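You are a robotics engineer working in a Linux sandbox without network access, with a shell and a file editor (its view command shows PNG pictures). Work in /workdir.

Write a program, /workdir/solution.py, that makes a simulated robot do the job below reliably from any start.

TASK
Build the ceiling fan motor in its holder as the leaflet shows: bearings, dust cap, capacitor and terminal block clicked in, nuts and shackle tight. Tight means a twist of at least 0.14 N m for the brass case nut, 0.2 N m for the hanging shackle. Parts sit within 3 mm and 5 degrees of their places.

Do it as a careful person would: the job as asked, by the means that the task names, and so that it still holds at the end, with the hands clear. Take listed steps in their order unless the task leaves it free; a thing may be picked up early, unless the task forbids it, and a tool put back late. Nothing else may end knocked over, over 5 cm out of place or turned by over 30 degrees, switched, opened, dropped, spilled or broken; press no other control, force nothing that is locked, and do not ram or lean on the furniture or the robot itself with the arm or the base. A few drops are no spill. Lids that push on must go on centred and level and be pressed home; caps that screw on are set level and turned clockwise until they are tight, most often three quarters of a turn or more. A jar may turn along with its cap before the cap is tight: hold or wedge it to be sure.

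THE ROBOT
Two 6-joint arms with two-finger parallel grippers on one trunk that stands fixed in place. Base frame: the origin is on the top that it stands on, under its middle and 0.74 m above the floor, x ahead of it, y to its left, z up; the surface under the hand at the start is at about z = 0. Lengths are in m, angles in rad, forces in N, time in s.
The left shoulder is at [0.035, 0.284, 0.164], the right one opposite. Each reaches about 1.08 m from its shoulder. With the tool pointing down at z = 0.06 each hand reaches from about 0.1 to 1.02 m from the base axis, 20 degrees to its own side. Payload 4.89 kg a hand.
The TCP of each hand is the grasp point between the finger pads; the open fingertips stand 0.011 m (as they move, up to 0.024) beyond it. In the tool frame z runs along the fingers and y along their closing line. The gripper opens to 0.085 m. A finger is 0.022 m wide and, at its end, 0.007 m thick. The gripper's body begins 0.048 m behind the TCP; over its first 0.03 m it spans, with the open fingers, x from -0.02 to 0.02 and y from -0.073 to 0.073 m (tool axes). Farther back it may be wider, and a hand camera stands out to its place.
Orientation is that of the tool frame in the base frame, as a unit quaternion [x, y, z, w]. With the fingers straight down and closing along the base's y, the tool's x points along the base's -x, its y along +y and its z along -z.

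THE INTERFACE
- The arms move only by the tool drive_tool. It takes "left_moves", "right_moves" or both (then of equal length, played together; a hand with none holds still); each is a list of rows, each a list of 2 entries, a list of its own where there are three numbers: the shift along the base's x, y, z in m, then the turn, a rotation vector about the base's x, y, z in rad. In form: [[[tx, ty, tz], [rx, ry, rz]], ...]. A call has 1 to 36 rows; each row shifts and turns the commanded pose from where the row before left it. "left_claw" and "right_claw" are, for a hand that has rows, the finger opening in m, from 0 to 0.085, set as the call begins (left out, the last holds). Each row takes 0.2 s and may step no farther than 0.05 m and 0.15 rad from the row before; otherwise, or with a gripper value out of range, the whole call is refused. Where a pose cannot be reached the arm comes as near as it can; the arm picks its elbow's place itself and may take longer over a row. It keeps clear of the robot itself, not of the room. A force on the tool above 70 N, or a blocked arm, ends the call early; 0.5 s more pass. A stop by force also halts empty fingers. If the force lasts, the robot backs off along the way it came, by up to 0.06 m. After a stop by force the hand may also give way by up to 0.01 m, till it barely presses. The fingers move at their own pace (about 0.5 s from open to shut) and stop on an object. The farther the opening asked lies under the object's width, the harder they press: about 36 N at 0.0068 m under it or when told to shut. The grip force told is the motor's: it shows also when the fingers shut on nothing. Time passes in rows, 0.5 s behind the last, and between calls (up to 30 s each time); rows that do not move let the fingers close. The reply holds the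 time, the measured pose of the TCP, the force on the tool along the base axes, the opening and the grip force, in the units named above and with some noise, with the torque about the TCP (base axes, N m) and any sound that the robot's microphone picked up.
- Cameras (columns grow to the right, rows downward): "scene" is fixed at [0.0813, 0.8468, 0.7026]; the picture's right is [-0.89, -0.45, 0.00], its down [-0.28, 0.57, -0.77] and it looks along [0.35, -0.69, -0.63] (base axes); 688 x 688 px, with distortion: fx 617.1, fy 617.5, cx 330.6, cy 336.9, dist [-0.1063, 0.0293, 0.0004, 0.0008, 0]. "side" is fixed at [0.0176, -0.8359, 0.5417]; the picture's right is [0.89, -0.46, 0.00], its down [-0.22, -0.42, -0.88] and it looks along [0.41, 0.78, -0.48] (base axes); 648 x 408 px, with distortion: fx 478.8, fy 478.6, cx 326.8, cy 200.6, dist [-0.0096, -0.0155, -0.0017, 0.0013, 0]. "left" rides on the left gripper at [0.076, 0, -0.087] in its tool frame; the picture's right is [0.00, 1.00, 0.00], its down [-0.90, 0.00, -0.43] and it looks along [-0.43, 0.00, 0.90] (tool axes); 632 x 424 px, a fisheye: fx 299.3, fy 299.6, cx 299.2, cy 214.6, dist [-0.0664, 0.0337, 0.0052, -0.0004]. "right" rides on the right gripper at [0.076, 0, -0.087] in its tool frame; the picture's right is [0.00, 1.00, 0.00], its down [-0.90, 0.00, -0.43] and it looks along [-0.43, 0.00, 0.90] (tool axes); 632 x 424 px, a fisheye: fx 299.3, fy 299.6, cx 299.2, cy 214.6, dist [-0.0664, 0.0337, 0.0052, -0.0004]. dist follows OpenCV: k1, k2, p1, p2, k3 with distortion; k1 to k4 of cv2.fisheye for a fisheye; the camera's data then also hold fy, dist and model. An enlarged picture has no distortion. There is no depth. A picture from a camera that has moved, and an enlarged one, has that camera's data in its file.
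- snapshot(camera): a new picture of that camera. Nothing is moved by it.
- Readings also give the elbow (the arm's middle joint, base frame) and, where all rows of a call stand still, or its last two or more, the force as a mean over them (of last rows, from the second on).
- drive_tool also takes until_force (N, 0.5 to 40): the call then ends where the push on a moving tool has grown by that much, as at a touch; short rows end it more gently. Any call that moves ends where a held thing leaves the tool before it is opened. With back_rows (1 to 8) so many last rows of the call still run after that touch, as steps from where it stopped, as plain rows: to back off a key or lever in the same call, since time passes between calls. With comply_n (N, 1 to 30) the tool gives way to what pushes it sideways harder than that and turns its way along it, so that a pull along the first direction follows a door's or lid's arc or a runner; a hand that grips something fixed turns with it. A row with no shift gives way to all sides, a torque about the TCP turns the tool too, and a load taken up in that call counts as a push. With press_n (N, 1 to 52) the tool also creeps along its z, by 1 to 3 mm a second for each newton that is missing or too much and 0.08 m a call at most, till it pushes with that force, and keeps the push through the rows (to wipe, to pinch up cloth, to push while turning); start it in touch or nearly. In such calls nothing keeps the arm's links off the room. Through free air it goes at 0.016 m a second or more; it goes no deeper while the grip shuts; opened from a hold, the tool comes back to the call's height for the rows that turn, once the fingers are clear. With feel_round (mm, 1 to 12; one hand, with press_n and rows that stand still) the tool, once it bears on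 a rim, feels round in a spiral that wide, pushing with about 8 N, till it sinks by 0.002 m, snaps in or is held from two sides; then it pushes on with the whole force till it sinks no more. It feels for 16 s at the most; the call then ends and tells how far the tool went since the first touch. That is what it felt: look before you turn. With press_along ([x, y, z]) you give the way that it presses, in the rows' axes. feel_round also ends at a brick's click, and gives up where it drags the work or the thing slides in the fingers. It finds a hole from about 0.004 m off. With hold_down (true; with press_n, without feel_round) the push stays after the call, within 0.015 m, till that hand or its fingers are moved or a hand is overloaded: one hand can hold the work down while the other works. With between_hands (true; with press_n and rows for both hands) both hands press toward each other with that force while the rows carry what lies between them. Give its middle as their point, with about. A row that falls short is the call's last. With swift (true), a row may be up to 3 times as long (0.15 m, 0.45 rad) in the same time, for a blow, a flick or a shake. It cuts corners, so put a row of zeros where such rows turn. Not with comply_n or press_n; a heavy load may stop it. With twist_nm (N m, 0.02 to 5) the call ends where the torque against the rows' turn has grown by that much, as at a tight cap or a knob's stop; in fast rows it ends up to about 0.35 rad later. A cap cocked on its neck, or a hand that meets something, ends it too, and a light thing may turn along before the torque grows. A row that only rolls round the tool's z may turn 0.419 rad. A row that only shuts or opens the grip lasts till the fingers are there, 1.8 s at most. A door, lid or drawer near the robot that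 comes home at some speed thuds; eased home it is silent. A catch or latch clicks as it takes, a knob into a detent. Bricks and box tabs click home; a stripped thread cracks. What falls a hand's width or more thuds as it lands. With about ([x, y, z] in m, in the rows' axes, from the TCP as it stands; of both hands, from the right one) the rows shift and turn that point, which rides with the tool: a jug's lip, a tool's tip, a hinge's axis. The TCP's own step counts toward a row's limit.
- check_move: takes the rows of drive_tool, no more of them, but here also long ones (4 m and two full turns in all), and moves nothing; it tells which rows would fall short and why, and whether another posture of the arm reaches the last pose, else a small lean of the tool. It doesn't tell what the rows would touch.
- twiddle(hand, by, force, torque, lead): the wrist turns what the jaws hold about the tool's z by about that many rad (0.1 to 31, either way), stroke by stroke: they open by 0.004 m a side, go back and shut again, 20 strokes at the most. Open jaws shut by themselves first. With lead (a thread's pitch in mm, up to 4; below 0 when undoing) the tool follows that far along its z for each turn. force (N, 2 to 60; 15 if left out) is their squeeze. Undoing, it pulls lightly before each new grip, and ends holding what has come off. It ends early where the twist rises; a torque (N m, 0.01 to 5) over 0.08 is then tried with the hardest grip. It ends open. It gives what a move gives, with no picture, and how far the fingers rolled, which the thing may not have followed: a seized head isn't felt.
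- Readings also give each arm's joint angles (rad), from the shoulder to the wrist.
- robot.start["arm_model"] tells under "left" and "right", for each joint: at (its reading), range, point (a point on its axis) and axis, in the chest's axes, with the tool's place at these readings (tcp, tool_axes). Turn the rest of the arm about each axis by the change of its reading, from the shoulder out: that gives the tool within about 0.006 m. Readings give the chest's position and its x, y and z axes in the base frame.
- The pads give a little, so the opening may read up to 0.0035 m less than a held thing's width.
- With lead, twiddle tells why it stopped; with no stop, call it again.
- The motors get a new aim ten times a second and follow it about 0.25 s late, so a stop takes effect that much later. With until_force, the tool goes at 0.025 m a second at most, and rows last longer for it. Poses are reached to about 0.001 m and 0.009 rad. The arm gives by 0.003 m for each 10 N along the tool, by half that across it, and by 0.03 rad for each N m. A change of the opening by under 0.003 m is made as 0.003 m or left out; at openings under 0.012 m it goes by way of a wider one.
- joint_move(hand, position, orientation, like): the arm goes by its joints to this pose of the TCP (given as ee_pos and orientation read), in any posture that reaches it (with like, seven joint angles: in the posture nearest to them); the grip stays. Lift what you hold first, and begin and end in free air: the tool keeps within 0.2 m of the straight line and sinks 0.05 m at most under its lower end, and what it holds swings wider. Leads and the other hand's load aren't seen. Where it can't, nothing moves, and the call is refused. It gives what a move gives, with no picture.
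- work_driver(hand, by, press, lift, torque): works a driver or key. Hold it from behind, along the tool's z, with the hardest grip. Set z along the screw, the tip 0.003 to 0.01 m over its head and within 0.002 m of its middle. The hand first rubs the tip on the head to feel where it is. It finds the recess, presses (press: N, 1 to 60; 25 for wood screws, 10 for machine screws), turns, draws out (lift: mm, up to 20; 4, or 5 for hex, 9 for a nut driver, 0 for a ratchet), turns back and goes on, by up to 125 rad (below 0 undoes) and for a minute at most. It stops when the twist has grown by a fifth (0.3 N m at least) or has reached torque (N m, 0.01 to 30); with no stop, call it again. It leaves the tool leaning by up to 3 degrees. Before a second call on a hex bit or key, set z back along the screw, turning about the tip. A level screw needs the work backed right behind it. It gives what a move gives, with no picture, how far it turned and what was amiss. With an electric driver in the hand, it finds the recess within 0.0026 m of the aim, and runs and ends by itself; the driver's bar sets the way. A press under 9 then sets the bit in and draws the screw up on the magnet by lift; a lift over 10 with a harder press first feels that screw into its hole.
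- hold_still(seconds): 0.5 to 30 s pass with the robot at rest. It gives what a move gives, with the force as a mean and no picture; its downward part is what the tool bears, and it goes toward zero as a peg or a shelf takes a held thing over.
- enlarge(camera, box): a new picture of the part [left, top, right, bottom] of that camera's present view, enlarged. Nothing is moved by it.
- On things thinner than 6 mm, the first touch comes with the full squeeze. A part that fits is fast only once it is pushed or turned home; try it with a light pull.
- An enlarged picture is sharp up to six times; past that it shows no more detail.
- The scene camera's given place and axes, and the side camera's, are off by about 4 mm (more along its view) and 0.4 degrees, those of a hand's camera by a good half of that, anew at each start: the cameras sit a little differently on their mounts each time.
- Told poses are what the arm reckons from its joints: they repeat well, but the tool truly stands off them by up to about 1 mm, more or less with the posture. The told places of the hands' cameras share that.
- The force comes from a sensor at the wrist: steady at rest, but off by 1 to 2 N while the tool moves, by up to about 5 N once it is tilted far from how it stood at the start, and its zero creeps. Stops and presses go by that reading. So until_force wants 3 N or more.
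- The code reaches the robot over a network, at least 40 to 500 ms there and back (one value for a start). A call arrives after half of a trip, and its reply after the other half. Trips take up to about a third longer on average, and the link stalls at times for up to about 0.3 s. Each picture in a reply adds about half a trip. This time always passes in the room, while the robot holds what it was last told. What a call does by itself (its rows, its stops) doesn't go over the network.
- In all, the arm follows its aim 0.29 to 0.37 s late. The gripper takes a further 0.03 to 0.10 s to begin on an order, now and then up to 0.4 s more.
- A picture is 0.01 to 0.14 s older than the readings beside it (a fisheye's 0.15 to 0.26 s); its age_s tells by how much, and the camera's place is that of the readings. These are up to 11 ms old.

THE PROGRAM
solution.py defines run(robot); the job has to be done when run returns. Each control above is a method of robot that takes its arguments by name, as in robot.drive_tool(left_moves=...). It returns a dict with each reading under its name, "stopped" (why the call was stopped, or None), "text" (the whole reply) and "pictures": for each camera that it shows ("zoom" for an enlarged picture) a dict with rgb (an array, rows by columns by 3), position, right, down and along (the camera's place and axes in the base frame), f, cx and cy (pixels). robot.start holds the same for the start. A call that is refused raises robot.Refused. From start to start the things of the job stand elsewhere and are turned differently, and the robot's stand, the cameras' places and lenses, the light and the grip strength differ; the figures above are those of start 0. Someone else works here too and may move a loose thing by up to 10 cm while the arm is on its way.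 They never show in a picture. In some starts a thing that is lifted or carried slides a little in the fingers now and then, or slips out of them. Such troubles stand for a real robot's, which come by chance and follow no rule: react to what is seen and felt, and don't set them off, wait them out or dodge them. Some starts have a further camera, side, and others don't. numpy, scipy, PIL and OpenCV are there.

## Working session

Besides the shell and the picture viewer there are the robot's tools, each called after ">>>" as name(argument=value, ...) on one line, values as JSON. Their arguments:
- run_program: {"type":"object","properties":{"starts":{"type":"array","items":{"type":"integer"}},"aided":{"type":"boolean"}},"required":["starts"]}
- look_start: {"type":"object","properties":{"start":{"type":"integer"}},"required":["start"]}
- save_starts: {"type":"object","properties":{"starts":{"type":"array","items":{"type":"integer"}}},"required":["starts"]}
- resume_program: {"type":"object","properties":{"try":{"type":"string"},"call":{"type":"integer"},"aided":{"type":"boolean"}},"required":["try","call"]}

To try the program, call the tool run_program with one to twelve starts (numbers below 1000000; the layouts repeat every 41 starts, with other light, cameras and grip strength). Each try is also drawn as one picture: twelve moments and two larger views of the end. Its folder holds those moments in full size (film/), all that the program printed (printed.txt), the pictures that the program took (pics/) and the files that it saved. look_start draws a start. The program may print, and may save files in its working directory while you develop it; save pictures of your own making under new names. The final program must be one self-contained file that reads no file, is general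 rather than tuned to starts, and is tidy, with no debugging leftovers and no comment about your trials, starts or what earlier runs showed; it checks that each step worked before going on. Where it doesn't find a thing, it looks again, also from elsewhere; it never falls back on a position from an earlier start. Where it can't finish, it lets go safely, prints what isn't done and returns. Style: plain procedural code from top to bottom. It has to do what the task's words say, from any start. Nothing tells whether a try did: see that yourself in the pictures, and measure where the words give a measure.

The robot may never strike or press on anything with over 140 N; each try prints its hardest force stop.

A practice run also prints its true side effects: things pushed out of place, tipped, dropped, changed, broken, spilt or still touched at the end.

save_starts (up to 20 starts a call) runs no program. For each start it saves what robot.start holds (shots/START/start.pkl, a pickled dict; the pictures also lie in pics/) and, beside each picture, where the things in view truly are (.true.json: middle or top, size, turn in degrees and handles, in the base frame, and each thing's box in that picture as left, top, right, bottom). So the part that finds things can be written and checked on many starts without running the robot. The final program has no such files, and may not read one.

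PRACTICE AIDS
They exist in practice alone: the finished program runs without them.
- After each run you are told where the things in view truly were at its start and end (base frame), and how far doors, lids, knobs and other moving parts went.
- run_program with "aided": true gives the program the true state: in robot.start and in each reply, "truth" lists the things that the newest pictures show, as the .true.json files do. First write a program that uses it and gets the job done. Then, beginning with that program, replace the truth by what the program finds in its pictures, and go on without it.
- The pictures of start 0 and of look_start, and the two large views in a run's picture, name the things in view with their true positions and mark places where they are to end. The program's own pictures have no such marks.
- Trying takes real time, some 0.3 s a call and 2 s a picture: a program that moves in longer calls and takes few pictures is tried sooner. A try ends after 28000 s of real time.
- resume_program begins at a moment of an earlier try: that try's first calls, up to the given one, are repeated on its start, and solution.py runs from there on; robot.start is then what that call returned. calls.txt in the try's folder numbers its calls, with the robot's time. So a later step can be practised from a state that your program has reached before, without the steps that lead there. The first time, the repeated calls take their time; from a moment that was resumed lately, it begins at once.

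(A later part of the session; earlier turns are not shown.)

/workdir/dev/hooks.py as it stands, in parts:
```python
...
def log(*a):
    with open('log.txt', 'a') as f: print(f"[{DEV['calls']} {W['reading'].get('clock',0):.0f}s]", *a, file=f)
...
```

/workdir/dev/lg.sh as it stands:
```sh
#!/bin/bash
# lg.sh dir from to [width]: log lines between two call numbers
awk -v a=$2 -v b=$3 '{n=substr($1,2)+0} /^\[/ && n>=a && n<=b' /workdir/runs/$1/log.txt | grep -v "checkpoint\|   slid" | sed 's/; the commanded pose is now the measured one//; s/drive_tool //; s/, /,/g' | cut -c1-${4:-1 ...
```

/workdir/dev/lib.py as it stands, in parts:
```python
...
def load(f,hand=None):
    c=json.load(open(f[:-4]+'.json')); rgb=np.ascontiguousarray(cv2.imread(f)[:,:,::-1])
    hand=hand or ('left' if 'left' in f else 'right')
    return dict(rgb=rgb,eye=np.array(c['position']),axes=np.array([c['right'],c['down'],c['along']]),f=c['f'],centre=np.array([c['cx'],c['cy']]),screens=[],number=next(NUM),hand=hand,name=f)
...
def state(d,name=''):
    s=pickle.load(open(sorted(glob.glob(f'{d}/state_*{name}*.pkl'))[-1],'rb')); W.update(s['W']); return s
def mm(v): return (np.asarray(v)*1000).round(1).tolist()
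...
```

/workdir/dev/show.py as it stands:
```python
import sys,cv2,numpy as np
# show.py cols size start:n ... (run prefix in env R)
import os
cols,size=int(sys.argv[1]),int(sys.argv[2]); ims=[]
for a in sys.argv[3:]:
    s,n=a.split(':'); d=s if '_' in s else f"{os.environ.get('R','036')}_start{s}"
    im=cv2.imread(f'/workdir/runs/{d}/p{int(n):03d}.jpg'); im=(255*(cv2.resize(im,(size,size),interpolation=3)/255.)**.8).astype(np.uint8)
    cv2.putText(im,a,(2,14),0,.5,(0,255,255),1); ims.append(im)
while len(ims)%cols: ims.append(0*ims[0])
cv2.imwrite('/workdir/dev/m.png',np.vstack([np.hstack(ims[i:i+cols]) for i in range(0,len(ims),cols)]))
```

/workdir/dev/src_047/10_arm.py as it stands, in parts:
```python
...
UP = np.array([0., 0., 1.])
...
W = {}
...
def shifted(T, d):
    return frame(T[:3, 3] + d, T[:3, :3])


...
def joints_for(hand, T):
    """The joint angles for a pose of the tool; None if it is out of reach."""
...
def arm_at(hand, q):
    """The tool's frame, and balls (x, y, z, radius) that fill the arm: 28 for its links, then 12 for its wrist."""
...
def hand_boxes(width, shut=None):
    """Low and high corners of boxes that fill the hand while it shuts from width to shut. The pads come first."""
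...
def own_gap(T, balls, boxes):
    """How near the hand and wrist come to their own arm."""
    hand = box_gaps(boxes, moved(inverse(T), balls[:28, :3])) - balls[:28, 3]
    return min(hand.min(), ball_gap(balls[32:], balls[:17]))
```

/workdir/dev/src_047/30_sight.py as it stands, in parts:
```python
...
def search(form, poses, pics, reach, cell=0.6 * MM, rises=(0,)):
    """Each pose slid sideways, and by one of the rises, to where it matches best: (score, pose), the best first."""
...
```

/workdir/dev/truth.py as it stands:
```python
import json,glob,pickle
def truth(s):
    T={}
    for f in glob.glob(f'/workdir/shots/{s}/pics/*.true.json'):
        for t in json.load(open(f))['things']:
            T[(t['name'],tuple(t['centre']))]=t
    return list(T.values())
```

```bash
cd /workdir && dev/lg.sh 047_start2 636 670 190; echo ...; dev/lg.sh 047_start2 750 790 190;  echo ...; dev/lg.sh 047_start13 712 745 190
```

```text
[636 1753s] gripped [-0.2,0.1,0.1] width 49.1 50.0 34.7 [ 1.2 -0.9  0.5]
[639 1759s] in hand p149 0.79 0.81 2 [0.2,0.1,0.2] [-0.0,0.0,0.0]
[642 1774s] slid to 75.9 [ 1.  -0.6  2.9]
[643 1776s] press pose [np.float32(-2.0),np.float32(-2.0),np.float32(-2.0),np.float32(-2.0),np.float32(-2.0),np.float32(-2.0),np.float32(-2.0),np.float32(-2.0),np.float32(-2.0)] 45.8 1.5
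[647 1785s] press touch -0.8
[648 1788s]    {'press_n': 32,'press_along': [0,0,-1]} -> ['heard: snap'] [373.9,-13.6,110.9] F [-2.8,-1.3,31.2] M [-0.35,0.48,0.11] w 0.0269
[648 1788s] pressed [0.1,0.2,-2.8]
[651 1794s] height after press -2.0 True
[656 1800s] sight dust cap p150 0.87 [0.0,-0.4,-2.8] [-0.1,0.2,0.0]
[656 1800s]     true-est [0.6,-0.2,1.8]
[656 1800s] TROUBLE the dust cap does not sit in its place
[660 1807s] sight dust cap p152 0.84 [-0.0,-0.8,-2.0] [-0.5,0.1,0.0]
[660 1807s]     true-est [0.6,0.2,1.0]
[660 1807s] second look home
[665 1818s] inspect carrier plate -> carrier plate p154 0.83 [444.0,365.0,13.9] moved 0.5 tilt 0.0 true-est [0.0,0.0,0.1]
[665 1818s] located carrier plate 154 0.83 [444.0,365.0,13.9] 0.0
[665 1818s] plan ['left',0,50] 1.21 150.0
[669 1826s] sight shaft p156 0.73 [-0.0,-0.5,0.7] [0.0,-0.1,-0.0]
...
[751 2040s] hover capacitor p180 [0.81 0.81] here [-0.4,0.1,0.1] [-0.0,0.2,0.1] best [-0.4,0.0,0.1]
[753 2046s] gripped [-0.2,0.1,0.1] width 24.8 25.2 34.1 [-1.4  1.5  2.8]
[757 2059s] in hand p181 0.54 0.54 1 [-0.2,0.2,-0.1] [0.1,-0.0,-0.1]
[759 2065s] slid to 5.4 [-0.6  0.9  1.3]
[760 2067s] press pose [1.5,np.float32(-0.2),1.5,np.float32(-2.0),1.5,1.5,np.float32(-1.2),np.float32(-1.1),np.float32(-0.3)] 0.0 1.5
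[764 2078s] press touch 5.0
[765 2081s]    {'press_n': 32,'press_along': [0,0,-1]} -> ['heard: snap'] [349.3,-11.2,157.7] F [4.0,-5.8,31.6] M [-0.08,-0.09,-0.06] w 0.0148
[765 2081s] pressed [4.1,-3.4,-2.1]
[768 2086s] height after press -0.4 True
[773 2092s] sight capacitor p182 0.77 [-2.1,3.5,0.4] [-1.7,-1.4,-0.0]
[773 2092s] TROUBLE the capacitor does not sit in its place
[777 2098s] sight capacitor p184 0.78 [-1.8,3.3,-0.4] [-1.5,-1.2,-0.0]
[777 2098s] second look home
[782 2110s] inspect sleeve -> sleeve p186 0.8 [566.3,-336.3,13.5] moved 0.4 tilt 0.0 true-est [0.7,-0.7,0.5]
[782 2110s] located sleeve 186 0.8 [566.3,-336.3,13.5] 0.0
[782 2110s] plan ['right',0,40] 1.17 120.0
[786 2117s] sight shaft p188 0.8 [0.3,0.4,2.0] [0.5,-0.0,-0.0]
[788 2125s] hover sleeve p190 [0.87 0.87] here [-0.1,-0.1,0.2] [0.0,-0.1,0.0] best [-0.2,-0.1,0.2]
...
[713 1686s] in hand p164 0.65 0.65 1 [0.1,-0.1,0.1] [0.0,-0.0,-0.0]
[716 1698s] slid to 78.7 [1.8 0.6 0.6]
[717 1700s] slid to 78.7 [1.  0.4 1.3]
[718 1702s] press pose [np.float32(-2.0),np.float32(-2.0),np.float32(-2.0),np.float32(-2.0),np.float32(-2.0),np.float32(-2.0),np.float32(-2.0),np.float32(-2.0),np.float32(-2.0)] 45.8 1.5
[722 1710s] press touch -0.6
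[723 1713s]    {'press_n': 32,'press_along': [0,0,-1]} -> ['heard: snap'] [370.7,-12.3,111.0] F [-2.5,-2.4,32.0] M [-0.38,0.36,0.02] w 0.0268
[723 1713s] pressed [0.2,0.3,-2.7]
[726 1718s] height after press -1.8 True
[731 1721s] sight dust cap p165 0.86 [0.5,-0.5,-2.7] [-0.0,-0.1,0.2]
[731 1721s]     true-est [0.1,-0.5,1.7]
[731 1721s] TROUBLE the dust cap does not sit in its place
[735 1727s] sight dust cap p167 0.85 [0.8,-0.2,-1.8] [-0.4,0.2,0.0]
[735 1727s]     true-est [-0.3,-0.7,0.8]
[735 1727s] second look home
[740 1740s] inspect carrier plate -> carrier plate p169 0.82 [190.5,272.8,13.9] moved 0.5 tilt 0.0 true-est [0.5,0.2,0.1]
[740 1740s] located carrier plate 169 0.82 [190.5,272.8,13.9] 0.0
[740 1740s] plan ['left',0,50] 1.21 -60.0
[744 1746s] sight shaft p171 0.71 [0.4,-0.4,-1.5] [-0.1,0.1,0.1]
```

```bash
cd /workdir && R=047 python3 dev/show.py 4 400 1:182 1:186 1:184 1:187 1:188 1:189 2:181 2:182; grep -n "capacitor\|carrier plate'\|terminal block" -A3 src/20_shapes.py | sed -n 1,40p; awk 'NR>=826 && NR<=832' runs/047_start1/calls.txt
```

```text
140:        'carrier plate': ([lathe((5.2, 0, 'navy'), (40, 0), (40, 3), (9.4, 3), (9.4, 27.8), (5.2, 27.8, 'any'), sides=48),
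141-                           lathe((12.7, 3, 'navy'), (14.7, 3), (14.7, 10), (12.7, 10), at=(25, 0, 0))] + pocket, 3),
142:        'terminal block': ([brick(-7.7, 7.7, -15, 15, 0, 11.5, 'white')]
143-                           + [brick(-7.7, 7.7, y - 3.6, y + 3.6, 11.5, 17, 'white') for y in (-10.2, 0, 10.2)]
144-                           + [rod(2.3, 17, 17.1, 'any', 8, at=(x, y, 0)) for x in (-4, 4) for y in (-10, 0, 10)], 2),
145:        'capacitor': ([lathe((0, 0, 'white'), (11.8, 0), (12.6, 0.8), (12.6, 37.2), (11.8, 38), (11.2, 38, 'copper'), (0, 38)),
146-                       rod(2.5, 38, 42, 'any', 8)], 2.5),
147-        'sleeve': ([lathe((5.8, 0, 'rubber'), (9.4, 0, 'black'), (9.4, 27, 'rubber'), (5.8, 27, 'black'), (5.15, 26.3),
148-                          (5.15, 0.7))], 2.5),
826 2004.4 s drive_tool
827 2007.8 s drive_tool
828 2009.6 s drive_tool
829 2009.8 s enlarge
830 2011.8 s drive_tool
831 2012.0 s enlarge
832 2015.5 s drive_tool
```

View /workdir/dev/m.png

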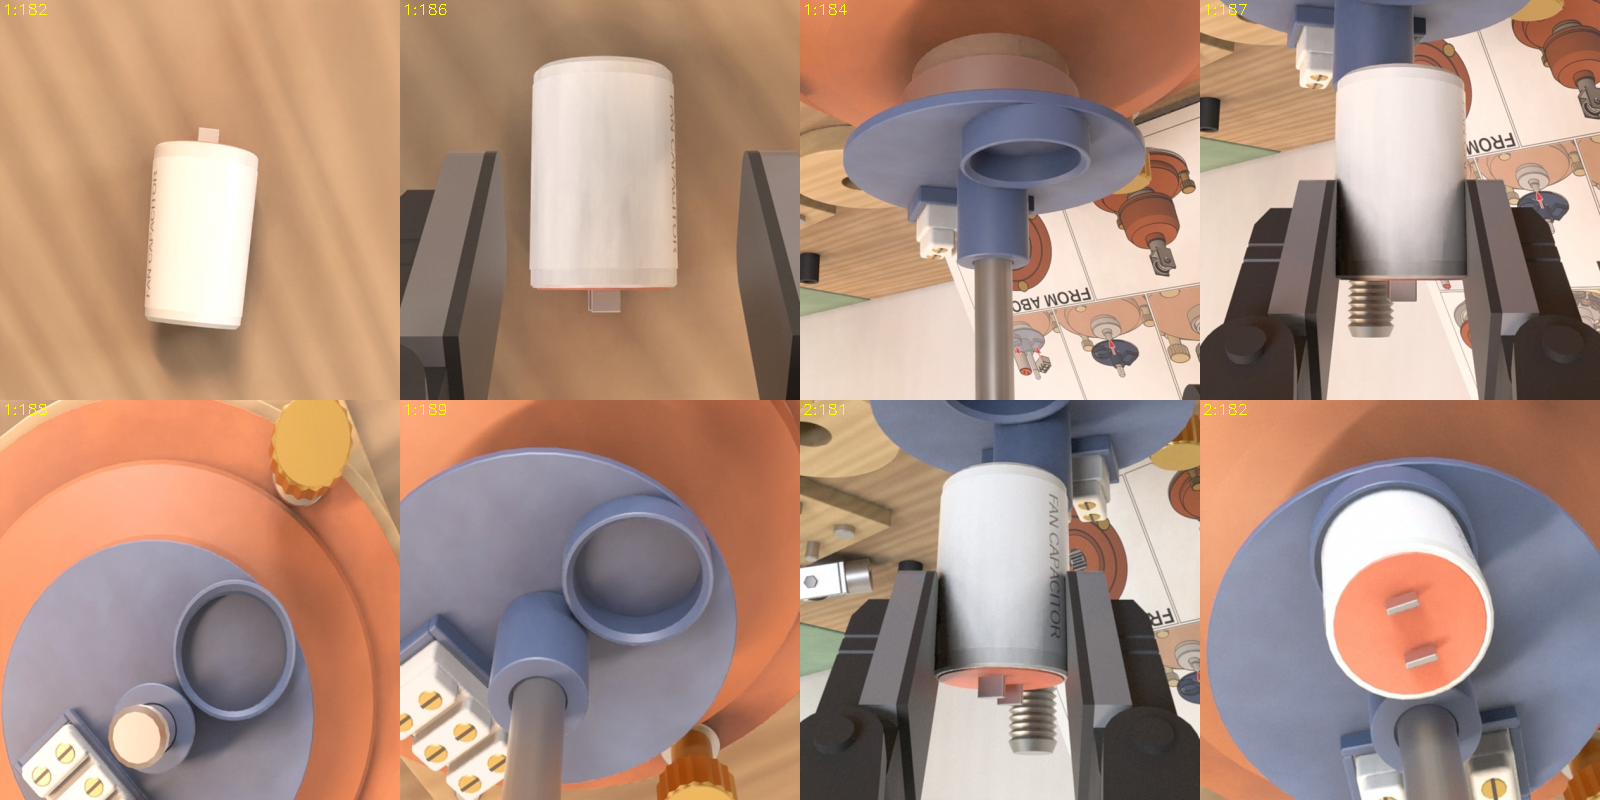

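```bash
cd /workdir && cat > dev/presses.py <<'E'
import glob,re,sys,numpy as np,collections
out=collections.defaultdict(list); sights=collections.defaultdict(list)
for d in sorted(sum([glob.glob(f'/workdir/runs/{p}_start*/log.txt') for p in sys.argv[1:]],[])):
    L=open(d).read().split('\n'); kind=''; tag=d.split('/')[-2][:3]+'_'+d.split('/')[-2][9:]
    for i,l in enumerate(L):
        m=re.search(r'hover (.*) p\d',l)
        if m: kind=m.group(1)
        if 'press pose' in l: lean=l.split()[-2]
        if 'press touch' in l:
            t=l.split()[-1]; n=L[i+1]; 
            F=re.search(r' F \[(.*?)\]',n).group(1).split(); w=n.split()[-1]
            h=next(x for x in L[i:i+8] if 'height after' in x or 'TROUBLE' in x).split()
            p=re.search(r'pressed (.*)',L[i+2]).group(1).replace(' ','')
            out[kind].append(f"{tag} lean{lean} t{t} F{','.join(F)} w{float(w)*1000:.1f} {p} h{h[-2]} {'SNAP' if 'snap' in n else h[-1]}")
        m=re.search(r'sight (.*) p\d+ ([\d.]+) (\[.*?\]) (\[.*?\])',l)
        if m: sights[m.group(1)].append([float(m.group(2))]+eval(m.group(3))+eval(m.group(4)))
for k in ('capacitor','terminal block'): print(k); print('\n'.join(out[k]))
for k in out:
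    if k not in ('capacitor','terminal block'): print(k,len(out[k]),[o.split()[0]+' '+' '.join(o.split()[-2:]) for o in out[k] if 'SNAP' not in o], 'h',np.round(np.percentile([float(o.split()[-2][1:]) for o in out[k]],[0,50,100]),1))
for k,v in sights.items():
    v=np.array(v); print(k.ljust(15),len(v),'score',np.percentile(v[:,0],[0,10,50]).round(2),'xy',np.percentile(np.hypot(v[:,1],v[:,2]),[50,90,100]).round(1),'z',np.percentile(v[:,3],[0,10,50,90,100]).round(1),'tilt',np.percentile(np.hypot(v[:,4],v[:,5]),[50,100]).round(1))
E
python3 dev/presses.py 047
```

```text
capacitor
047_1 lean0.0 t5.2 F-7.4,,1.3,,27.9 w16.4 [-1.4,-1.2,-0.5] h0.6 False
047_1 lean0.0 t2.4 F-8.5,,3.9,,44.4 w16.0 [-0.4,0.2,0.4] h0.6 False
047_1 lean0.0 t2.6 F-4.9,,4.8,,31.4 w14.7 [1.0,-0.2,-0.9] h-0.4 SNAP
047_11 lean0.0 t5.0 F0.4,,-2.8,,32.4 w14.8 [1.9,-1.7,-2.1] h-0.6 SNAP
047_12 lean0.0 t5.4 F-5.3,,6.3,,32.9 w14.4 [0.6,-0.3,-0.7] h-0.3 SNAP
047_13 lean0.0 t4.0 F-1.9,,-2.2,,33.7 w14.0 [1.1,-2.0,-2.6] h-1.4 SNAP
047_14 lean0.0 t4.3 F-10.6,,0.4,,32.3 w14.0 [-1.3,-1.8,-1.8] h-0.9 SNAP
047_18 lean0.0 t5.0 F0.9,,0.4,,31.6 w14.7 [1.5,-0.3,-1.6] h-0.8 SNAP
047_19 lean0.0 t4.8 F-7.1,,6.0,,32.0 w10.4 [-0.5,-0.4,-1.2] h-0.7 SNAP
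047_2 lean0.0 t5.0 F4.0,,-5.8,,31.6 w14.8 [4.1,-3.4,-2.1] h-0.4 SNAP
047_4 lean0.0 t5.5 F2.7,,4.1,,33.2 w11.5 [2.7,-0.4,-1.5] h-0.4 SNAP
047_7 lean0.0 t4.9 F-7.1,,6.1,,32.1 w12.4 [-0.2,1.3,-1.2] h-0.6 SNAP
047_9 lean0.0 t4.0 F-4.0,,-4.4,,30.9 w11.5 [0.4,-2.3,-2.2] h-0.9 SNAP
terminal block
047_1 lean0.0 t0.6 F-3.2,,-3.7,,31.9 w6.1 [0.6,0.3,-1.3] h-0.7 SNAP
047_11 lean0.0 t0.6 F-2.9,,-3.9,,32.2 w5.6 [0.5,0.2,-1.4] h-0.8 SNAP
047_12 lean0.0 t0.6 F-5.0,,-2.3,,31.1 w5.2 [1.0,0.2,-1.1] h-0.6 SNAP
047_13 lean0.0 t0.6 F-5.0,,-1.5,,32.1 w6.0 [0.9,0.6,-1.3] h-0.6 SNAP
047_14 lean0.0 t0.7 F-5.6,,-5.3,,33.0 w5.5 [0.9,0.2,-1.3] h-0.6 SNAP
047_18 lean0.0 t0.3 F-4.5,,-2.1,,32.9 w5.8 [0.5,0.4,-1.8] h-0.7 SNAP
047_19 lean0.0 t0.4 F-3.9,,-5.0,,32.8 w6.5 [0.1,0.3,-1.6] h-0.9 SNAP
047_2 lean0.0 t0.5 F-5.1,,-3.2,,31.5 w6.0 [-0.7,0.7,-1.6] h-0.7 SNAP
047_4 lean0.0 t-0.1 F-8.5,,-1.5,,32.7 w6.1 [0.9,0.7,-1.5] h-1.1 SNAP
047_7 lean0.0 t0.1 F-2.8,,-3.5,,32.0 w6.0 [0.4,-0.1,-1.8] h-1.3 SNAP
047_9 lean0.0 t0.4 F-1.4,,-5.6,,33.9 w6.0 [0.8,-0.3,-1.6] h-1.1 SNAP
red bearing 11 [] h [-0.5 -0.2  0.2]
blue bearing 11 [] h [-0.4  0.1  0.4]
dust cap 11 ['047_1 h-0.1 True', '047_14 h-0.6 True', '047_19 h-0.7 True', '047_4 h-1.0 True'] h [-2.5 -1.7 -0.1]
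case            45 score [0.67 0.74 0.78] xy [0.4 0.8 1.4] z [-0.2 -0.1  0.   0.1  0.2] tilt [0.  0.1]
red bearing     11 score [0.93 0.93 0.93] xy [0.2 0.4 0.5] z [-0.3  0.   0.3  0.5  0.6] tilt [0.2 0.8]
rotor ring      11 score [0.51 0.74 0.83] xy [0.6 0.9 1. ] z [0.  0.1 0.2 0.6 0.6] tilt [0.3 0.5]
stator          11 score [0.6  0.62 0.65] xy [0.3 0.4 0.6] z [-1.  -0.9 -0.6  0.   0.1] tilt [0.1 0.2]
shaft           82 score [0.05 0.6  0.74] xy [0.5 1.3 3.3] z [-2.3 -1.4 -0.1  0.9  2.1] tilt [0.1 0.9]
spacer          11 score [0.78 0.78 0.8 ] xy [0.3 0.5 0.7] z [-0.6 -0.5  0.4  1.2  1.5] tilt [0.3 0.5]
cover           11 score [0.68 0.71 0.73] xy [0.4 0.8 0.9] z [-0.3 -0.2  0.   0.3  0.3] tilt [0.2 0.4]
stud            33 score [0.43 0.61 0.67] xy [0.5 1.7 2.8] z [-0.3 -0.3 -0.1  0.1  0.2] tilt [0. 0.]
washer          33 score [0.77 0.78 0.83] xy [0.4 0.8 1.3] z [-0.5 -0.2  0.6  1.2  1.3] tilt [0.4 0.9]
stud in washer  36 score [0.72 0.75 0.78] xy [1.4 2.6 4. ] z [-0.1  0.   0.   0.1  0.1] tilt [0. 0.]
nut             33 score [0.65 0.69 0.73] xy [0.6 1.1 1.2] z [-1.4 -0.9 -0.1  0.5  0.9] tilt [0.3 0.5]
blue bearing    11 score [0.91 0.91 0.94] xy [0.5 0.8 0.9] z [-0.4 -0.1  0.3  0.5  0.8] tilt [0.4 0.8]
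dust cap        13 score [0.84 0.84 0.85] xy [0.4 0.8 0.8] z [-2.8 -2.7 -2.1 -0.7 -0.5] tilt [0.3 0.6]
carrier plate   36 score [0.63 0.75 0.8 ] xy [0.4 0.9 1.5] z [-0.5 -0.3 -0.1  0.   0.1] tilt [0.6 2.5]
terminal block  11 score [0.64 0.64 0.68] xy [0.4 0.6 2. ] z [-2.1 -1.9 -0.5  0.1  0.3] tilt [1.4 2. ]
capacitor       13 score [0.13 0.75 0.83] xy [1.  4.  6.5] z [-0.4 -0.4  0.   0.6  1.2] tilt [0.8 2.3]
sleeve          11 score [0.76 0.76 0.8 ] xy [0.4 0.6 0.6] z [-0.5 -0.4  0.   0.4  1.6] tilt [0.4 1.4]
canopy          11 score [0.61 0.64 0.66] xy [0.6 0.8 0.8] z [1.  1.1 1.3 1.5 1.7] tilt [0.3 0.8]
shackle         18 score [0.56 0.58 0.63] xy [0.6 0.9 1.1] z [-1.7 -1.3 -0.4  0.4  0.5] tilt [0.3 1.1]
```

```bash
cd /workdir && ls runs/047_start2/state* | grep -i "07[0-9]" ; ls runs/047_start1/state* | grep "07[3-9]"; dev/lg.sh 047_start2 725 750 170; awk 'NR>=741 && NR<=749' runs/047_start1/calls.txt; cat > dev/t42.py <<'E'
exec(open('/workdir/dev/lib.py').read())
for d,n,hand in (('047_start2','0725','left'),):
    s=state('/workdir/runs/'+d,n); W['shapes']=SH
    for A in (W['aim'][hand],W['misses'][-1],shifted(W['misses'][-1],0.03*UP)):
        q=joints_for(hand,A); print(mm(A[:3,3]),A[:3,:3].round(2).tolist(),q.round(2), own_gap(A,arm_at(hand,q)[1],hand_boxes(0.04)))
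E
python3 dev/t42.py
```

```text
runs/047_start2/state_0704_terminal_in.pkl
runs/047_start2/state_0718_terminal.pkl
runs/047_start2/state_0725_recovered.pkl
runs/047_start2/state_0759_capacitor_in.pkl
runs/047_start2/state_0773_recovered.pkl
runs/047_start2/state_0777_capacitor.pkl
runs/047_start1/state_0753_recovered.pkl
runs/047_start1/state_0776_terminal_in.pkl
runs/047_start1/state_0790_terminal.pkl
[725 1980s] TROUBLE the left hand stopped on its way: None
[729 1989s] inspect capacitor -> capacitor p172 0.87 [158.7,236.5,12.6] moved 0.1 tilt 90.0 
[729 1989s] located capacitor 172 0.87 [158.7,236.5,12.6] 90.0
[729 1989s] move capacitor ['left',0,110] 4.1 [401.0,160.0,12.6]
[731 1994s] hover capacitor p174 [0.84 0.84] here [-0.2,-0.1,0.1] [0.2,0.1,0.2] best [-0.2,-0.1,0.1]
[733 2001s] gripped [0.4,-0.6,-0.2] width 24.8 25.2 35.1 [-1.4 -0.2  1.3]
[736 2006s] in hand p175 0.62 0.7 1 [0.3,0.4,0.3] [0.0,0.0,-0.0]
[738 2013s] set down -0.5
[744 2022s] inspect capacitor -> capacitor p176 0.84 [380.2,163.9,12.5] moved 3.9 tilt 90.0 
[744 2022s] located capacitor 176 0.84 [380.2,163.9,12.5] 90.0
[744 2022s] plan ['left',0,-40] 1.33 180.0
[748 2028s] sight carrier plate p178 0.77 [0.3,0.0,0.1] [1.3,1.3,0.9]
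[748 2028s]     true-est [0.3,0.1,0.0]
741 1776.8 s drive_tool
742 1778.6 s drive_tool
743 1780.4 s drive_tool
744 1783.8 s drive_tool
745 1791.8 s drive_tool
746 1799.8 s drive_tool
747 1803.0 s drive_tool
748 1810.4 s drive_tool
749 1810.5 s enlarge
[162.9, 237.7, 172.9] [[0.89, 0.33, -0.32], [0.31, -0.94, -0.11], [-0.34, -0.0, -0.94]] [ 0.11 -0.74  2.43  1.37  1.42 -2.72] 0.02686282956600189
[163.6, 238.1, 26.7] [[0.89, 0.33, -0.32], [0.31, -0.94, -0.11], [-0.34, 0.0, -0.94]] [ 0.11 -0.47  2.76  1.97  1.42 -2.72] 0.02424727494148666
[163.6, 238.1, 56.7] [[0.89, 0.33, -0.32], [0.31, -0.94, -0.11], [-0.34, 0.0, -0.94]] [ 0.11 -0.58  2.7   1.8   1.42 -2.72] 0.02348051184415817
```

```bash
cd /workdir && grep -h "TROUBLE.*\(left the fingers\|moved\)" runs/03[69]_start*/log.txt runs/047_start*/log.txt | sed 's/.*TROUBLE the //' | sort | uniq -c; dev/lg.sh 047_start12 296 312 150; dev/lg.sh 047_start13 280 296 150; dev/lg.sh 047_start14 420 450 150; dev/lg.sh 047_start2 132 146 150
```

```text
      1 [302 765s] TROUBLE drive_tool was refused: row 1 steps farther than a row can; nothing moved
      1 blue bearing has been moved
      2 blue bearing has left the fingers
      1 canopy has left the fingers
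      1 carrier plate has been moved
      5 nut has been moved
      3 nut has left the fingers
      1 red bearing has been moved
      1 rotor ring has left the fingers
      4 shackle has been moved
      3 shackle has left the fingers
      1 sleeve has left the fingers
[296 682s] inspect nut -> nut p097 0.76 [340.4,-176.9,9.8] moved 1.0 tilt 90.0 true-est [-0.4,-0.1,0.2]
[296 682s] located nut 97 0.76 [340.4,-176.9,9.8] 90.0
[296 682s] move nut ['right',0,90] 4.04 [207.0,7.1,9.8]
[298 690s] hover nut p099 [0.74 0.74] here [0.2,-0.5,-0.0] [-0.1,-0.0,0.0] best [0.2,-0.5,-0.0]
[300 696s] gripped [-0.4,-0.0,0.1] width 20.0 19.8 44.2 [ 0.4 -0.1  0.7]
[302 699s]    {} -> ['stopped in row 6 (right hand): the held thing left the tool'] [317.0,-131.0,100.6] F [0.2,0.0,-0.3] M [-0.02,0.0,0.03] w 0.0
[302 699s] TROUBLE the right hand stopped on its way: stopped in row 6 (right hand): the held thing left the tool
[307 713s] found near nut 0.71 [336.8,-156.1,9.7]
[311 718s] inspect nut -> nut p101 0.71 [337.1,-155.8,9.8] moved 0.4 tilt 90.0 true-est [-1.1,-0.2,0.2]
[311 718s] located nut 101 0.71 [337.1,-155.8,9.8] 90.0
[311 718s] move nut ['right',1,110] 4.13 [207.0,7.1,9.8]
[281 642s] inspect nut -> nut p091 0.75 [362.0,-452.9,9.8] moved 1.0 tilt 90.0 true-est [-0.0,-0.1,0.2]
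[281 642s] located nut 91 0.75 [362.0,-452.9,9.8] 90.0
[281 642s] move nut ['right',0,90] 4.0 [542.1,-507.0,9.8]
[283 647s] hover nut p093 [0.75 0.75] here [-0.1,0.2,-0.0] [0.1,-0.1,1.0] best [-0.1,0.2,-0.0]
[285 652s] gripped [-0.1,0.1,-0.3] width 20.0 19.8 34.0 [ 0.4 -0.4  0.4]
[287 656s]    {} -> ['stopped in row 8 (right hand): the held thing left the tool'] [444.9,-483.4,78.5] F [0.3,-0.1,0.0] M [0.01,0.01,0.03] w 0.0
[287 656s] TROUBLE the right hand stopped on its way: stopped in row 8 (right hand): the held thing left the tool
[292 666s] found near nut 0.7 [431.5,-478.5,9.7]
[296 671s] inspect nut -> nut p095 0.72 [431.2,-479.0,9.8] moved 0.6 tilt 90.0 true-est [0.8,-0.0,0.2]
[296 671s] located nut 95 0.72 [431.2,-479.0,9.8] 90.0
[296 671s] move nut ['right',1,0] 3.93 [432.0,-487.9,9.8]
[420 1003s] set down 0.4
[426 1012s] inspect nut -> nut p111 0.71 [619.5,-485.8,9.8] moved 1.0 tilt 90.0 true-est [-0.5,-0.2,0.2]
[426 1012s] located nut 111 0.71 [619.5,-485.8,9.8] 90.0
[426 1012s] move nut ['right',0,60] 1.1 [620.0,-485.0,0.0]
[428 1023s] hover nut p113 [0.75 0.75] here [-0.2,0.3,-0.1] [0.1,-0.0,-0.6] best [-0.2,0.3,-0.1]
[430 1028s] gripped [0.0,0.0,0.4] width 19.2 19.8 33.8 [ 0.  -0.6 -0.6]
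[431 1030s]    {} -> ['stopped in row 5 (right hand): the held thing left the tool'] [612.2,-497.8,73.0] F [-0.1,-0.3,-0.5] M [0.07,-0.05,-0.08] w 0.0
[431 1030s] TROUBLE the nut has left the fingers
[436 1042s] found near nut 0.72 [575.4,-519.5,9.7]
[440 1047s] inspect nut -> nut p115 0.75 [575.7,-518.5,9.7] moved 1.0 tilt 90.0 true-est [0.3,0.5,0.3]
[440 1047s] located nut 115 0.75 [575.7,-518.5,9.7] 90.0
[440 1047s] move nut ['right',1,0] 3.9 [582.0,-487.9,9.7]
[442 1053s] hover nut p117 [0.75 0.75] here [-0.4,-0.1,0.1] [0.0,-0.0,-0.3] best [-0.4,-0.1,0.1]
[444 1058s] gripped [0.0,0.4,-0.1] width 27.5 28.0 33.8 [0.4 0.  1.7]
[447 1066s] in hand p118 0.66 0.7 1 [-0.1,0.1,-0.1] [0.1,0.0,0.0]
[449 1072s] set down 0.3
[135 360s] inspect spacer -> spacer p047 0.79 [150.0,-222.8,10.6] moved 0.1 tilt 90.0 true-est [1.0,-0.2,-0.6]
[135 360s] located spacer 47 0.79 [150.0,-222.8,10.6] 90.0
[135 360s] move spacer ['right',0,-30] 2.26 [485.0,-485.0,0.0]
[137 368s] hover spacer p049 [0.71 0.71] here [0.5,0.4,-0.1] [0.1,-0.2,1.3] best [0.6,0.4,-0.1]
[139 374s] gripped [0.4,-0.3,0.6] width 0.0 21.4 25.3 [ 1.2  1.3 -0.3]
[141 377s] TROUBLE the fingers missed the spacer
[145 385s] inspect spacer -> spacer p050 0.81 [138.4,-230.3,10.7] moved 14.5 tilt 90.0 true-est [0.6,0.3,-0.7]
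[145 385s] located spacer 50 0.81 [138.4,-230.3,10.7] 90.0
```

```bash
cd /workdir && grep -l "^\[878.*felt" runs/0[34]*/log.txt; d=$(dirname $(grep -l "^\[878.*felt" runs/0[34]*/log.txt | head -1)); dev/lg.sh $(basename $d) 866 886 200; grep -h "slid to" runs/047*/log.txt | wc -l; grep -h "twist \|rolled" runs/047_start1/log.txt | tail -3; for d in runs/047_start*; do echo -n "$(basename $d) "; awk '/rolled/{if($6>m)m=$6; f=1} /sight nut/{if(f)printf "nut %.2f ",m; m=0; f=0} /\] twist/{t[n++]=$4} END{printf " shackle n=%d last %s %s %s\n", n, t[n-3],t[n-2],t[n-1]}' $d/log.txt; done
```

```text
runs/047_start1/log.txt
[866 2087s] sight carrier plate p201 0.67 [-0.2,0.5,0.1] [-0.9,-0.5,-13.8]
[866 2087s]     true-est [0.5,0.4,0.0]
[868 2096s] hover capacitor p203 [0.81 0.81] here [-0.3,0.3,0.2] [0.0,-0.0,0.1] best [-0.3,0.3,0.2]
[870 2102s] gripped [-0.1,0.6,-0.2] width 24.8 25.2 32.7 [ 0.5 -1.5  3.2]
[874 2113s] in hand p204 0.61 0.61 1 [0.0,0.2,0.0] [0.3,-0.0,-0.1]
[876 2117s] slid to 10.9 [ 0.2 -0.2  2.1]
[877 2119s] slid to 10.9 [ 0.  -0.7  2.7]
[878 2136s]    {'press_n': 8,'feel_round': 3,'press_along': [0,0,-1]} -> ['the left tool went since the first touch: [0.0005,0.0004,-0.0052]'] [352.5,12.5,144.9] F [-0.5,2.8,9.5] M [0.3,0.02,0.12] w 0
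[878 2136s] felt [0.5,0.6,-5.6]
[879 2138s] slid to 5.4 [-0.4  0.2  2.7]
[880 2140s] press pose [np.float32(1.4),np.float32(-0.2),1.5,np.float32(-2.0),1.5,1.5,np.float32(-1.8),np.float32(-1.1),np.float32(-0.4)] 0.0 1.5
[884 2148s] press touch 2.6
[885 2151s]    {'press_n': 32,'press_along': [0,0,-1]} -> ['heard: snap'] [357.5,5.6,158.6] F [-4.9,4.8,31.4] M [0.31,0.07,-0.05] w 0.0147
[885 2151s] pressed [1.0,-0.2,-0.9]
242
[1051 2544s] twist 0.28 26.9 [364.0, -22.0, 231.7] [-2.7  1.4 40. ] [ 0.8 -0.4 25.6]
[1052 2545s] twist 0.3 26.9 [363.8, -21.9, 231.7] [-2.9  0.4 39.8] [ 0.4  0.2 25.7]
[1053 2546s] twist 0.31 26.9 [363.8, -21.9, 231.7] [-3.7  0.6 40.6] [ 0.4  0.4 25.7]
047_start1 nut 0.20 nut 0.19 nut 0.18  shackle n=16 last 0.28 0.3 0.31
047_start11 nut 0.16 nut 0.16 nut 0.15  shackle n=0 last   
047_start12 nut 0.21 nut 0.24 nut 0.28  shackle n=15 last 0.26 0.3 0.29
047_start13 nut 0.18 nut 0.16 nut 0.17  shackle n=15 last 0.28 0.28 0.32
047_start14 nut 0.20 nut 0.18 nut 0.21  shackle n=16 last 0.26 0.29 0.3
047_start18 nut 0.20 nut 0.25 nut 0.20  shackle n=14 last 0.26 0.3 0.29
047_start19 nut 0.18 nut 0.17 nut 0.16  shackle n=17 last 0.27 0.28 0.29
047_start2 nut 0.22 nut 0.25 nut 0.18  shackle n=17 last 0.25 0.28 0.33
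047_start4 nut 0.19 nut 0.20 nut 0.20  shackle n=16 last 0.26 0.29 0.33
047_start6  shackle n=0 last   
047_start7 nut 0.17 nut 0.17 nut 0.19  shackle n=16 last 0.25 0.29 0.3
047_start9 nut 0.15 nut 0.18 nut 0.18  shackle n=0 last   
```

```bash
cd /workdir && for s in 9 11 19 13 7 12; do echo "start $s grip $(grep -m1 gripped runs/047_start$s/log.txt | awk '{print $10}')"; awk '/rolled/{ if($4>35.5) printf "%.1f:%d%s ", $4, $6*100, ($7>0?"s":""); f=1} /sight nut/{if(f)print ""; f=0}' runs/047_start$s/log.txt; done; grep -B3 -A3 "rolled 38" runs/047_start9/log.txt | head -12 | cut -c1-250
```

```text
start 9 grip 27.9
36.6:0 38.1:3 38.7:10 38.9:7 39.2:11 39.5:11 39.7:8 39.8:10s 40.0:10s 40.3:14s 40.5:11s 40.8:13s 41.0:13s 41.2:5s 41.4:10s 41.6:11s 41.8:15s 42.1:12s 42.3:13s 42.6:14s 42.7:15s 42.9:10s 43.1:13s 43.4:15s 
35.8:1 37.2:10 37.4:4 37.7:4 37.9:5 38.5:10 38.7:10 38.9:8 39.2:15 39.4:12 39.6:8 39.8:11 40.1:14 40.3:12 40.6:11 40.8:13 41.1:10 41.3:12 41.5:8 41.6:10s 41.8:10s 42.1:17s 
36.5:-2 37.5:10 37.8:10 38.0:12 38.3:0 38.5:12 38.8:4 39.0:12 39.3:10 39.5:17 39.8:9 40.0:14 40.2:10 
start 11 grip 35.6
36.7:2 38.0:3 38.6:10 38.8:9 39.0:14 39.3:13 39.4:10s 39.5:10s 39.6:10s 39.7:10s 39.8:10s 39.9:10s 40.1:12s 40.4:14s 40.6:13s 40.9:12s 41.0:14s 41.2:10s 41.5:11s 41.7:13s 41.9:15s 42.2:9s 
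35.8:0 37.6:10 37.8:4 38.0:6 38.3:8 38.5:11 38.8:8 39.0:15 39.3:15 39.5:11 39.8:12 40.0:11 40.3:13 40.5:4 40.8:11 41.0:7 41.3:12 41.5:10 41.8:12 42.0:5 42.2:10s 42.3:10s 42.4:10s 42.7:12s 43.0:16s 43.2:13s 
36.0:-3 37.5:10 37.8:6 38.0:12 38.2:15 38.3:10s 38.4:10s 38.5:10s 38.6:10s 38.7:10s 38.8:10s 38.9:10s 39.2:9s 39.4:11s 39.7:11s 39.9:13s 40.2:11s 40.4:10s 40.7:11s 40.9:8s 41.2:6s 41.4:9s 41.7:12s 
start 19 grip 30.3
36.5:-2 37.8:1 38.6:10 38.9:8 39.0:6 39.3:8 39.5:11 39.8:6 40.0:17 40.3:10 40.5:5 40.8:11 41.0:9 41.2:14 41.5:9 
35.9:2 37.9:5 38.4:10 38.6:16 38.8:13 39.1:9 39.3:14 39.5:10 39.8:17 40.0:10 40.3:12 40.5:10 
36.1:-1 38.3:10 38.5:10s 38.8:12s 39.0:4s 39.3:11s 39.5:7s 39.8:15s 40.0:9s 40.3:14s 40.5:11s 40.7:5s 41.0:8s 41.2:8s 41.4:15s 41.7:8s 41.9:14s 42.2:13s 42.4:10s 42.6:14s 42.9:8s 43.1:15s 43.4:12s 43.6:13s 
start 13 grip 33.8
36.5:0 37.9:2 38.7:10 38.9:10 39.1:16 39.3:15 39.5:10s 39.6:10s 39.7:10s 39.9:13s 40.2:16s 40.5:13s 40.7:16s 41.0:10s 41.2:15s 41.4:18s 
37.2:3 38.1:10 38.4:7 38.6:11 38.8:13 39.0:16 39.3:9 39.5:10s 39.6:10s 39.7:10s 39.8:10s 39.9:10s 40.0:10s 40.1:10s 40.2:10s 40.3:10s 40.4:10s 40.5:10s 40.6:10s 40.7:10s 40.8:10s 40.9:10s 
37.6:10 37.8:8 38.0:4 38.2:6 38.5:10 38.7:17 39.0:10 39.2:14 39.5:11 39.7:12 40.0:14 40.2:10 
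start 7 grip 30.5
36.4:2 37.7:3 38.6:10 38.8:8 39.0:6 39.2:7 39.5:10 39.7:15 40.0:7 40.2:16 40.4:10s 40.7:13s 40.9:13s 41.2:16s 41.4:10s 41.5:16s 41.8:10s 41.9:10s 42.0:10s 42.2:12s 42.5:14s 42.7:15s 43.0:17s 
35.8:0 37.5:10 37.8:6 38.0:4 38.2:8 38.5:12 38.8:6 39.0:13 39.2:14 39.5:6 39.7:17 40.0:8 40.2:13 40.5:11 40.7:13 
36.1:1 37.4:10 37.6:11 37.9:13 38.1:7 38.3:15 38.5:5 38.8:9 39.0:15 39.3:10 39.5:11 39.8:14 40.0:12 40.3:12 40.5:7 40.7:9 41.0:14 41.2:11 41.4:14 41.7:5 41.9:15 42.2:11 42.4:19 
start 12 grip 43.4
35.8:0 37.2:0 38.5:10 38.8:6 39.0:11 39.3:19 39.5:19 39.8:12 39.9:12 40.0:10s 40.3:1s 40.5:21s 
35.7:3 37.3:10 37.5:5 37.7:7 38.0:4 39.8:17 40.1:14 40.3:22 40.6:7 40.8:24 
36.3:2 37.5:10 37.7:13 37.9:4 38.1:28 38.4:19 38.5:16 38.6:10s 
[376 928s] rolled 33.64 twist -0.006 0 19.5 [0.3 0.3 0.3]
[378 934s] rolled 35.14 twist -0.025 0 20.0 [1.1 0.9 0.4]
[380 939s] rolled 36.65 twist -0.006 0 20.0 [0.5 0.7 0.1]
[382 945s] rolled 38.15 twist 0.034 0 20.0 [0.4 0.3 0.4]
[384 950s]    drive_tool {'twist_nm': 0.14, 'right_claw': 0.0} -> ['stopped in row 7 (right hand): the torque grew by the amount asked; the commanded pose is now the measured one'] [387.4, 30.1, 94.0] F [0.1, 0.7, 0.2] M [-0.06, -0.01, -0.08] w 0.019
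[384 950s] rolled 38.67 twist 0.1 0 19.2 [0.1 0.7 0.2]
[385 954s] rolled 38.93 twist 0.074 0 19.2 [ 0.5  0.6 -0.1]
[386 957s] rolled 39.19 twist 0.114 0 19.5 [0.3 0.4 0. ]
[387 960s] rolled 39.45 twist 0.114 0 20.0 [0.6 1.1 0.4]
[388 963s] rolled 39.66 twist 0.084 0 19.5 [0.8 1.1 0.2]
--
[558 1413s] rolled 37.69 twist 0.049 0 20.0 [-0.2 -2.2  0.5]
```

```bash
cd /workdir && cat runs/047_start9/printed.txt | head; f=$(ls shots/1/pics/*scene*.true.json | head -1); python3 -c "
import json,sys
t=json.load(open('$f'))
t=t if isinstance(t,list) else t.get('things',t)
for x in t:
    if 'nut' in x['name'] or 'shackle' in x['name'] or 'washer' in x['name']: print(x)
" | cut -c1-400; ls dev/*.py | tr '\n' ' '; sed -n 1,50p dev/sim.py
```

```text
{'name': 'case washer', 'centre': [0.427, -0.308, 0.021], 'size': [0.016, 0.016, 0.002], 'yaw': -89.0, 'tilt': 0, 'foot_top_z': [0.02, 0.022], 'box': [229, 212, 238, 218]}
{'name': 'case washer', 'centre': [0.428, -0.354, 0.021], 'size': [0.016, 0.016, 0.002], 'yaw': -89.0, 'tilt': 0, 'foot_top_z': [0.02, 0.022], 'box': [230, 199, 239, 204]}
{'name': 'case washer', 'centre': [0.428, -0.4, 0.021], 'size': [0.016, 0.016, 0.002], 'yaw': -89.0, 'tilt': 0, 'foot_top_z': [0.02, 0.022], 'box': [231, 186, 239, 191]}
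{'name': 'brass case nut', 'centre': [0.552, -0.324, 0.01], 'size': [0.02, 0.02, 0.028], 'yaw': -178.0, 'tilt': 90, 'foot_top_z': [0.0, 0.02], 'box': [160, 213, 176, 223]}
{'name': 'brass case nut', 'centre': [0.379, -0.471, 0.01], 'size': [0.02, 0.02, 0.028], 'yaw': -30.0, 'tilt': 90, 'foot_top_z': [0.0, 0.02], 'box': [253, 169, 269, 180]}
{'name': 'brass case nut', 'centre': [0.229, -0.309, 0.01], 'size': [0.02, 0.02, 0.028], 'yaw': 137.0, 'tilt': 90, 'foot_top_z': [0.0, 0.02], 'box': [331, 208, 347, 220]}
dev/base0.py dev/common.py dev/e1.py dev/e10.py dev/e11.py dev/e12.py dev/e2.py dev/e20.py dev/e21.py dev/e3.py dev/e30.py dev/e31.py dev/e32.py dev/e33.py dev/e4.py dev/e5.py dev/e6.py dev/e7.py dev/e8.py dev/e9.py dev/f13.py dev/go.py dev/hooks.py dev/hough.py dev/kin.py dev/lib.py dev/m1.py dev/m2.py dev/m3.py dev/m4.py dev/m5.py dev/meas.py dev/mont.py dev/ortho.py dev/plot.py dev/presses.py dev/q.py dev/show.py dev/sim.py dev/slides.py dev/sub.py dev/t1.py dev/t10.py dev/t11.py dev/t12.py dev/t13.py dev/t14.py dev/t15.py dev/t16.py dev/t17.py dev/t18.py dev/t19.py dev/t2.py dev/t20.py dev/t21.py dev/t22.py dev/t23.py dev/t24.py dev/t25.py dev/t26.py dev/t27.py dev/t28.py dev/t29.py dev/t3.py dev/t30.py dev/t31.py dev/t32.py dev/t33.py dev/t34.py dev/t35.py dev/t36.py dev/t4.py dev/t40.py dev/t41.py dev/t42.py dev/t5.py dev/t6.py dev/t7.py dev/t8.py dev/t9.py dev/truth.py """Kinematic simulation of the whole program with perfect perception, on random layouts."""
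exec(open('/workdir/dev/lib.py').read())
import traceback
DEV=dict(n=0); OUT=[]; S={}
def log(*a):
    if a[0]=='TROUBLE':
        OUT.append(f"!{S['part']}:{a[1]}")
        pickle.dump(dict(W={k:v for k,v in W.items() if k not in('shapes','robot')},S=S),open(f"/tmp/stuck_{S['seed']}_{len(OUT)}.pkl",'wb'))
    if a[0]=='move': OUT.append(f"mv({a[1]})")
    if a[0]=='plan': S['hands']+=a[1][0][0]
    if a[0]=='press pose' and a[3]<0.9: OUT.append(f"press {S['part']} {a[1:]}")
    if os.environ.get('V'): print(*a)
def checkpoint(n): pass
_route=route
def route(hand,A,B,boxes,around,load=None):
    t=time.time(); r=_route(hand,A,B,boxes,around,load); S['route']=max(S.get('route',0),time.time()-t)
    if r is None: S['fail']=(hand,A,B,boxes,around,load)
    return r
def reading():
    r=dict(text='',stopped=None)
    for h in HANDS:
        T=S[h]; q=joints_for(h,T)
        if q is None: OUT.append(f"UNREACH {S['part']} {mm(T[:3,3])}"); q=S[h+'q']
        S[h+'q']=q
        r.update({h+'_ee_pos':T[:3,3].copy(),h+'_orientation':Rotation.from_matrix(T[:3,:3]).as_quat(),h+'_joint angles':np.insert(q,2,0),h+'_width':S[h+'w'],h+'_grasp_force':30,h+'_ft_force':[0,0,0],h+'_torque':[0,0,0.22*(S['rolled']>8)]})
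    return r
def call(name,**a):
    for h in HANDS:
        if h+'_claw' in a: S[h+'w']=max(a[h+'_claw'],S['solid']*(h==S.get('worker')))
        for t,r in a.get(h+'_moves',()):
            roll_=norm(np.cross(r,S[h][:3,2]))<0.01
            if norm(np.array(t))>0.05 or norm(np.array(r))>(0.419 if roll_ else 0.15): OUT.append(f"ROW {S['part']} {np.round(t,3)} {np.round(r,2)}")
            S[h]=shifted(turned(S[h],np.array(r,float)),np.array(t,float)); S['rows']+=1
            if 'twist_nm' in a: S['rolled']+=norm(np.array(r))
            if joints_for(h,S[h]) is None: OUT.append(f"unreach {S['part']} {mm(S[h][:3,3])}"); break
    W['reading']=reading(); return W['reading']
def photo(hand,p,size): return dict(eye=moved(S[hand],CAMERA_AT),hand=hand)
def measure_bench(*a): pass
def find(wanted,pics,things): return [dict(S['things'][0],score=.8)] if wanted==['case'] else []
def measure_mount(h,pics): OUT.extend([f'cal{len(pics)}']*(len(pics)<6)); return S['things'][0]['T']
def add_found(wanted,pics): OUT.extend([f'survey{len(pics)}']*(len(pics)<8)); W['things']+=[dict(t) for t in S['things'][2:]]
def inspect(t): close_ups(t,form_of(t)['size']+0.016); return True
def measure(t,pics,rises=0): return .8
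def look_again(*a): pass
def look_in_hand(*a): pass
def holding(h): pass
def gripping(*a): return True
def shut_on(h,k,w): S.update(solid=w,worker=h,rolled=0); set_fingers(h,0); S['solid']=w*(k in THREADS)
def lower(hand,T,force=5,step=0.002):
    z=0.004*(force<4.5); glide(hand,shifted(T,z*UP),step); return z
```

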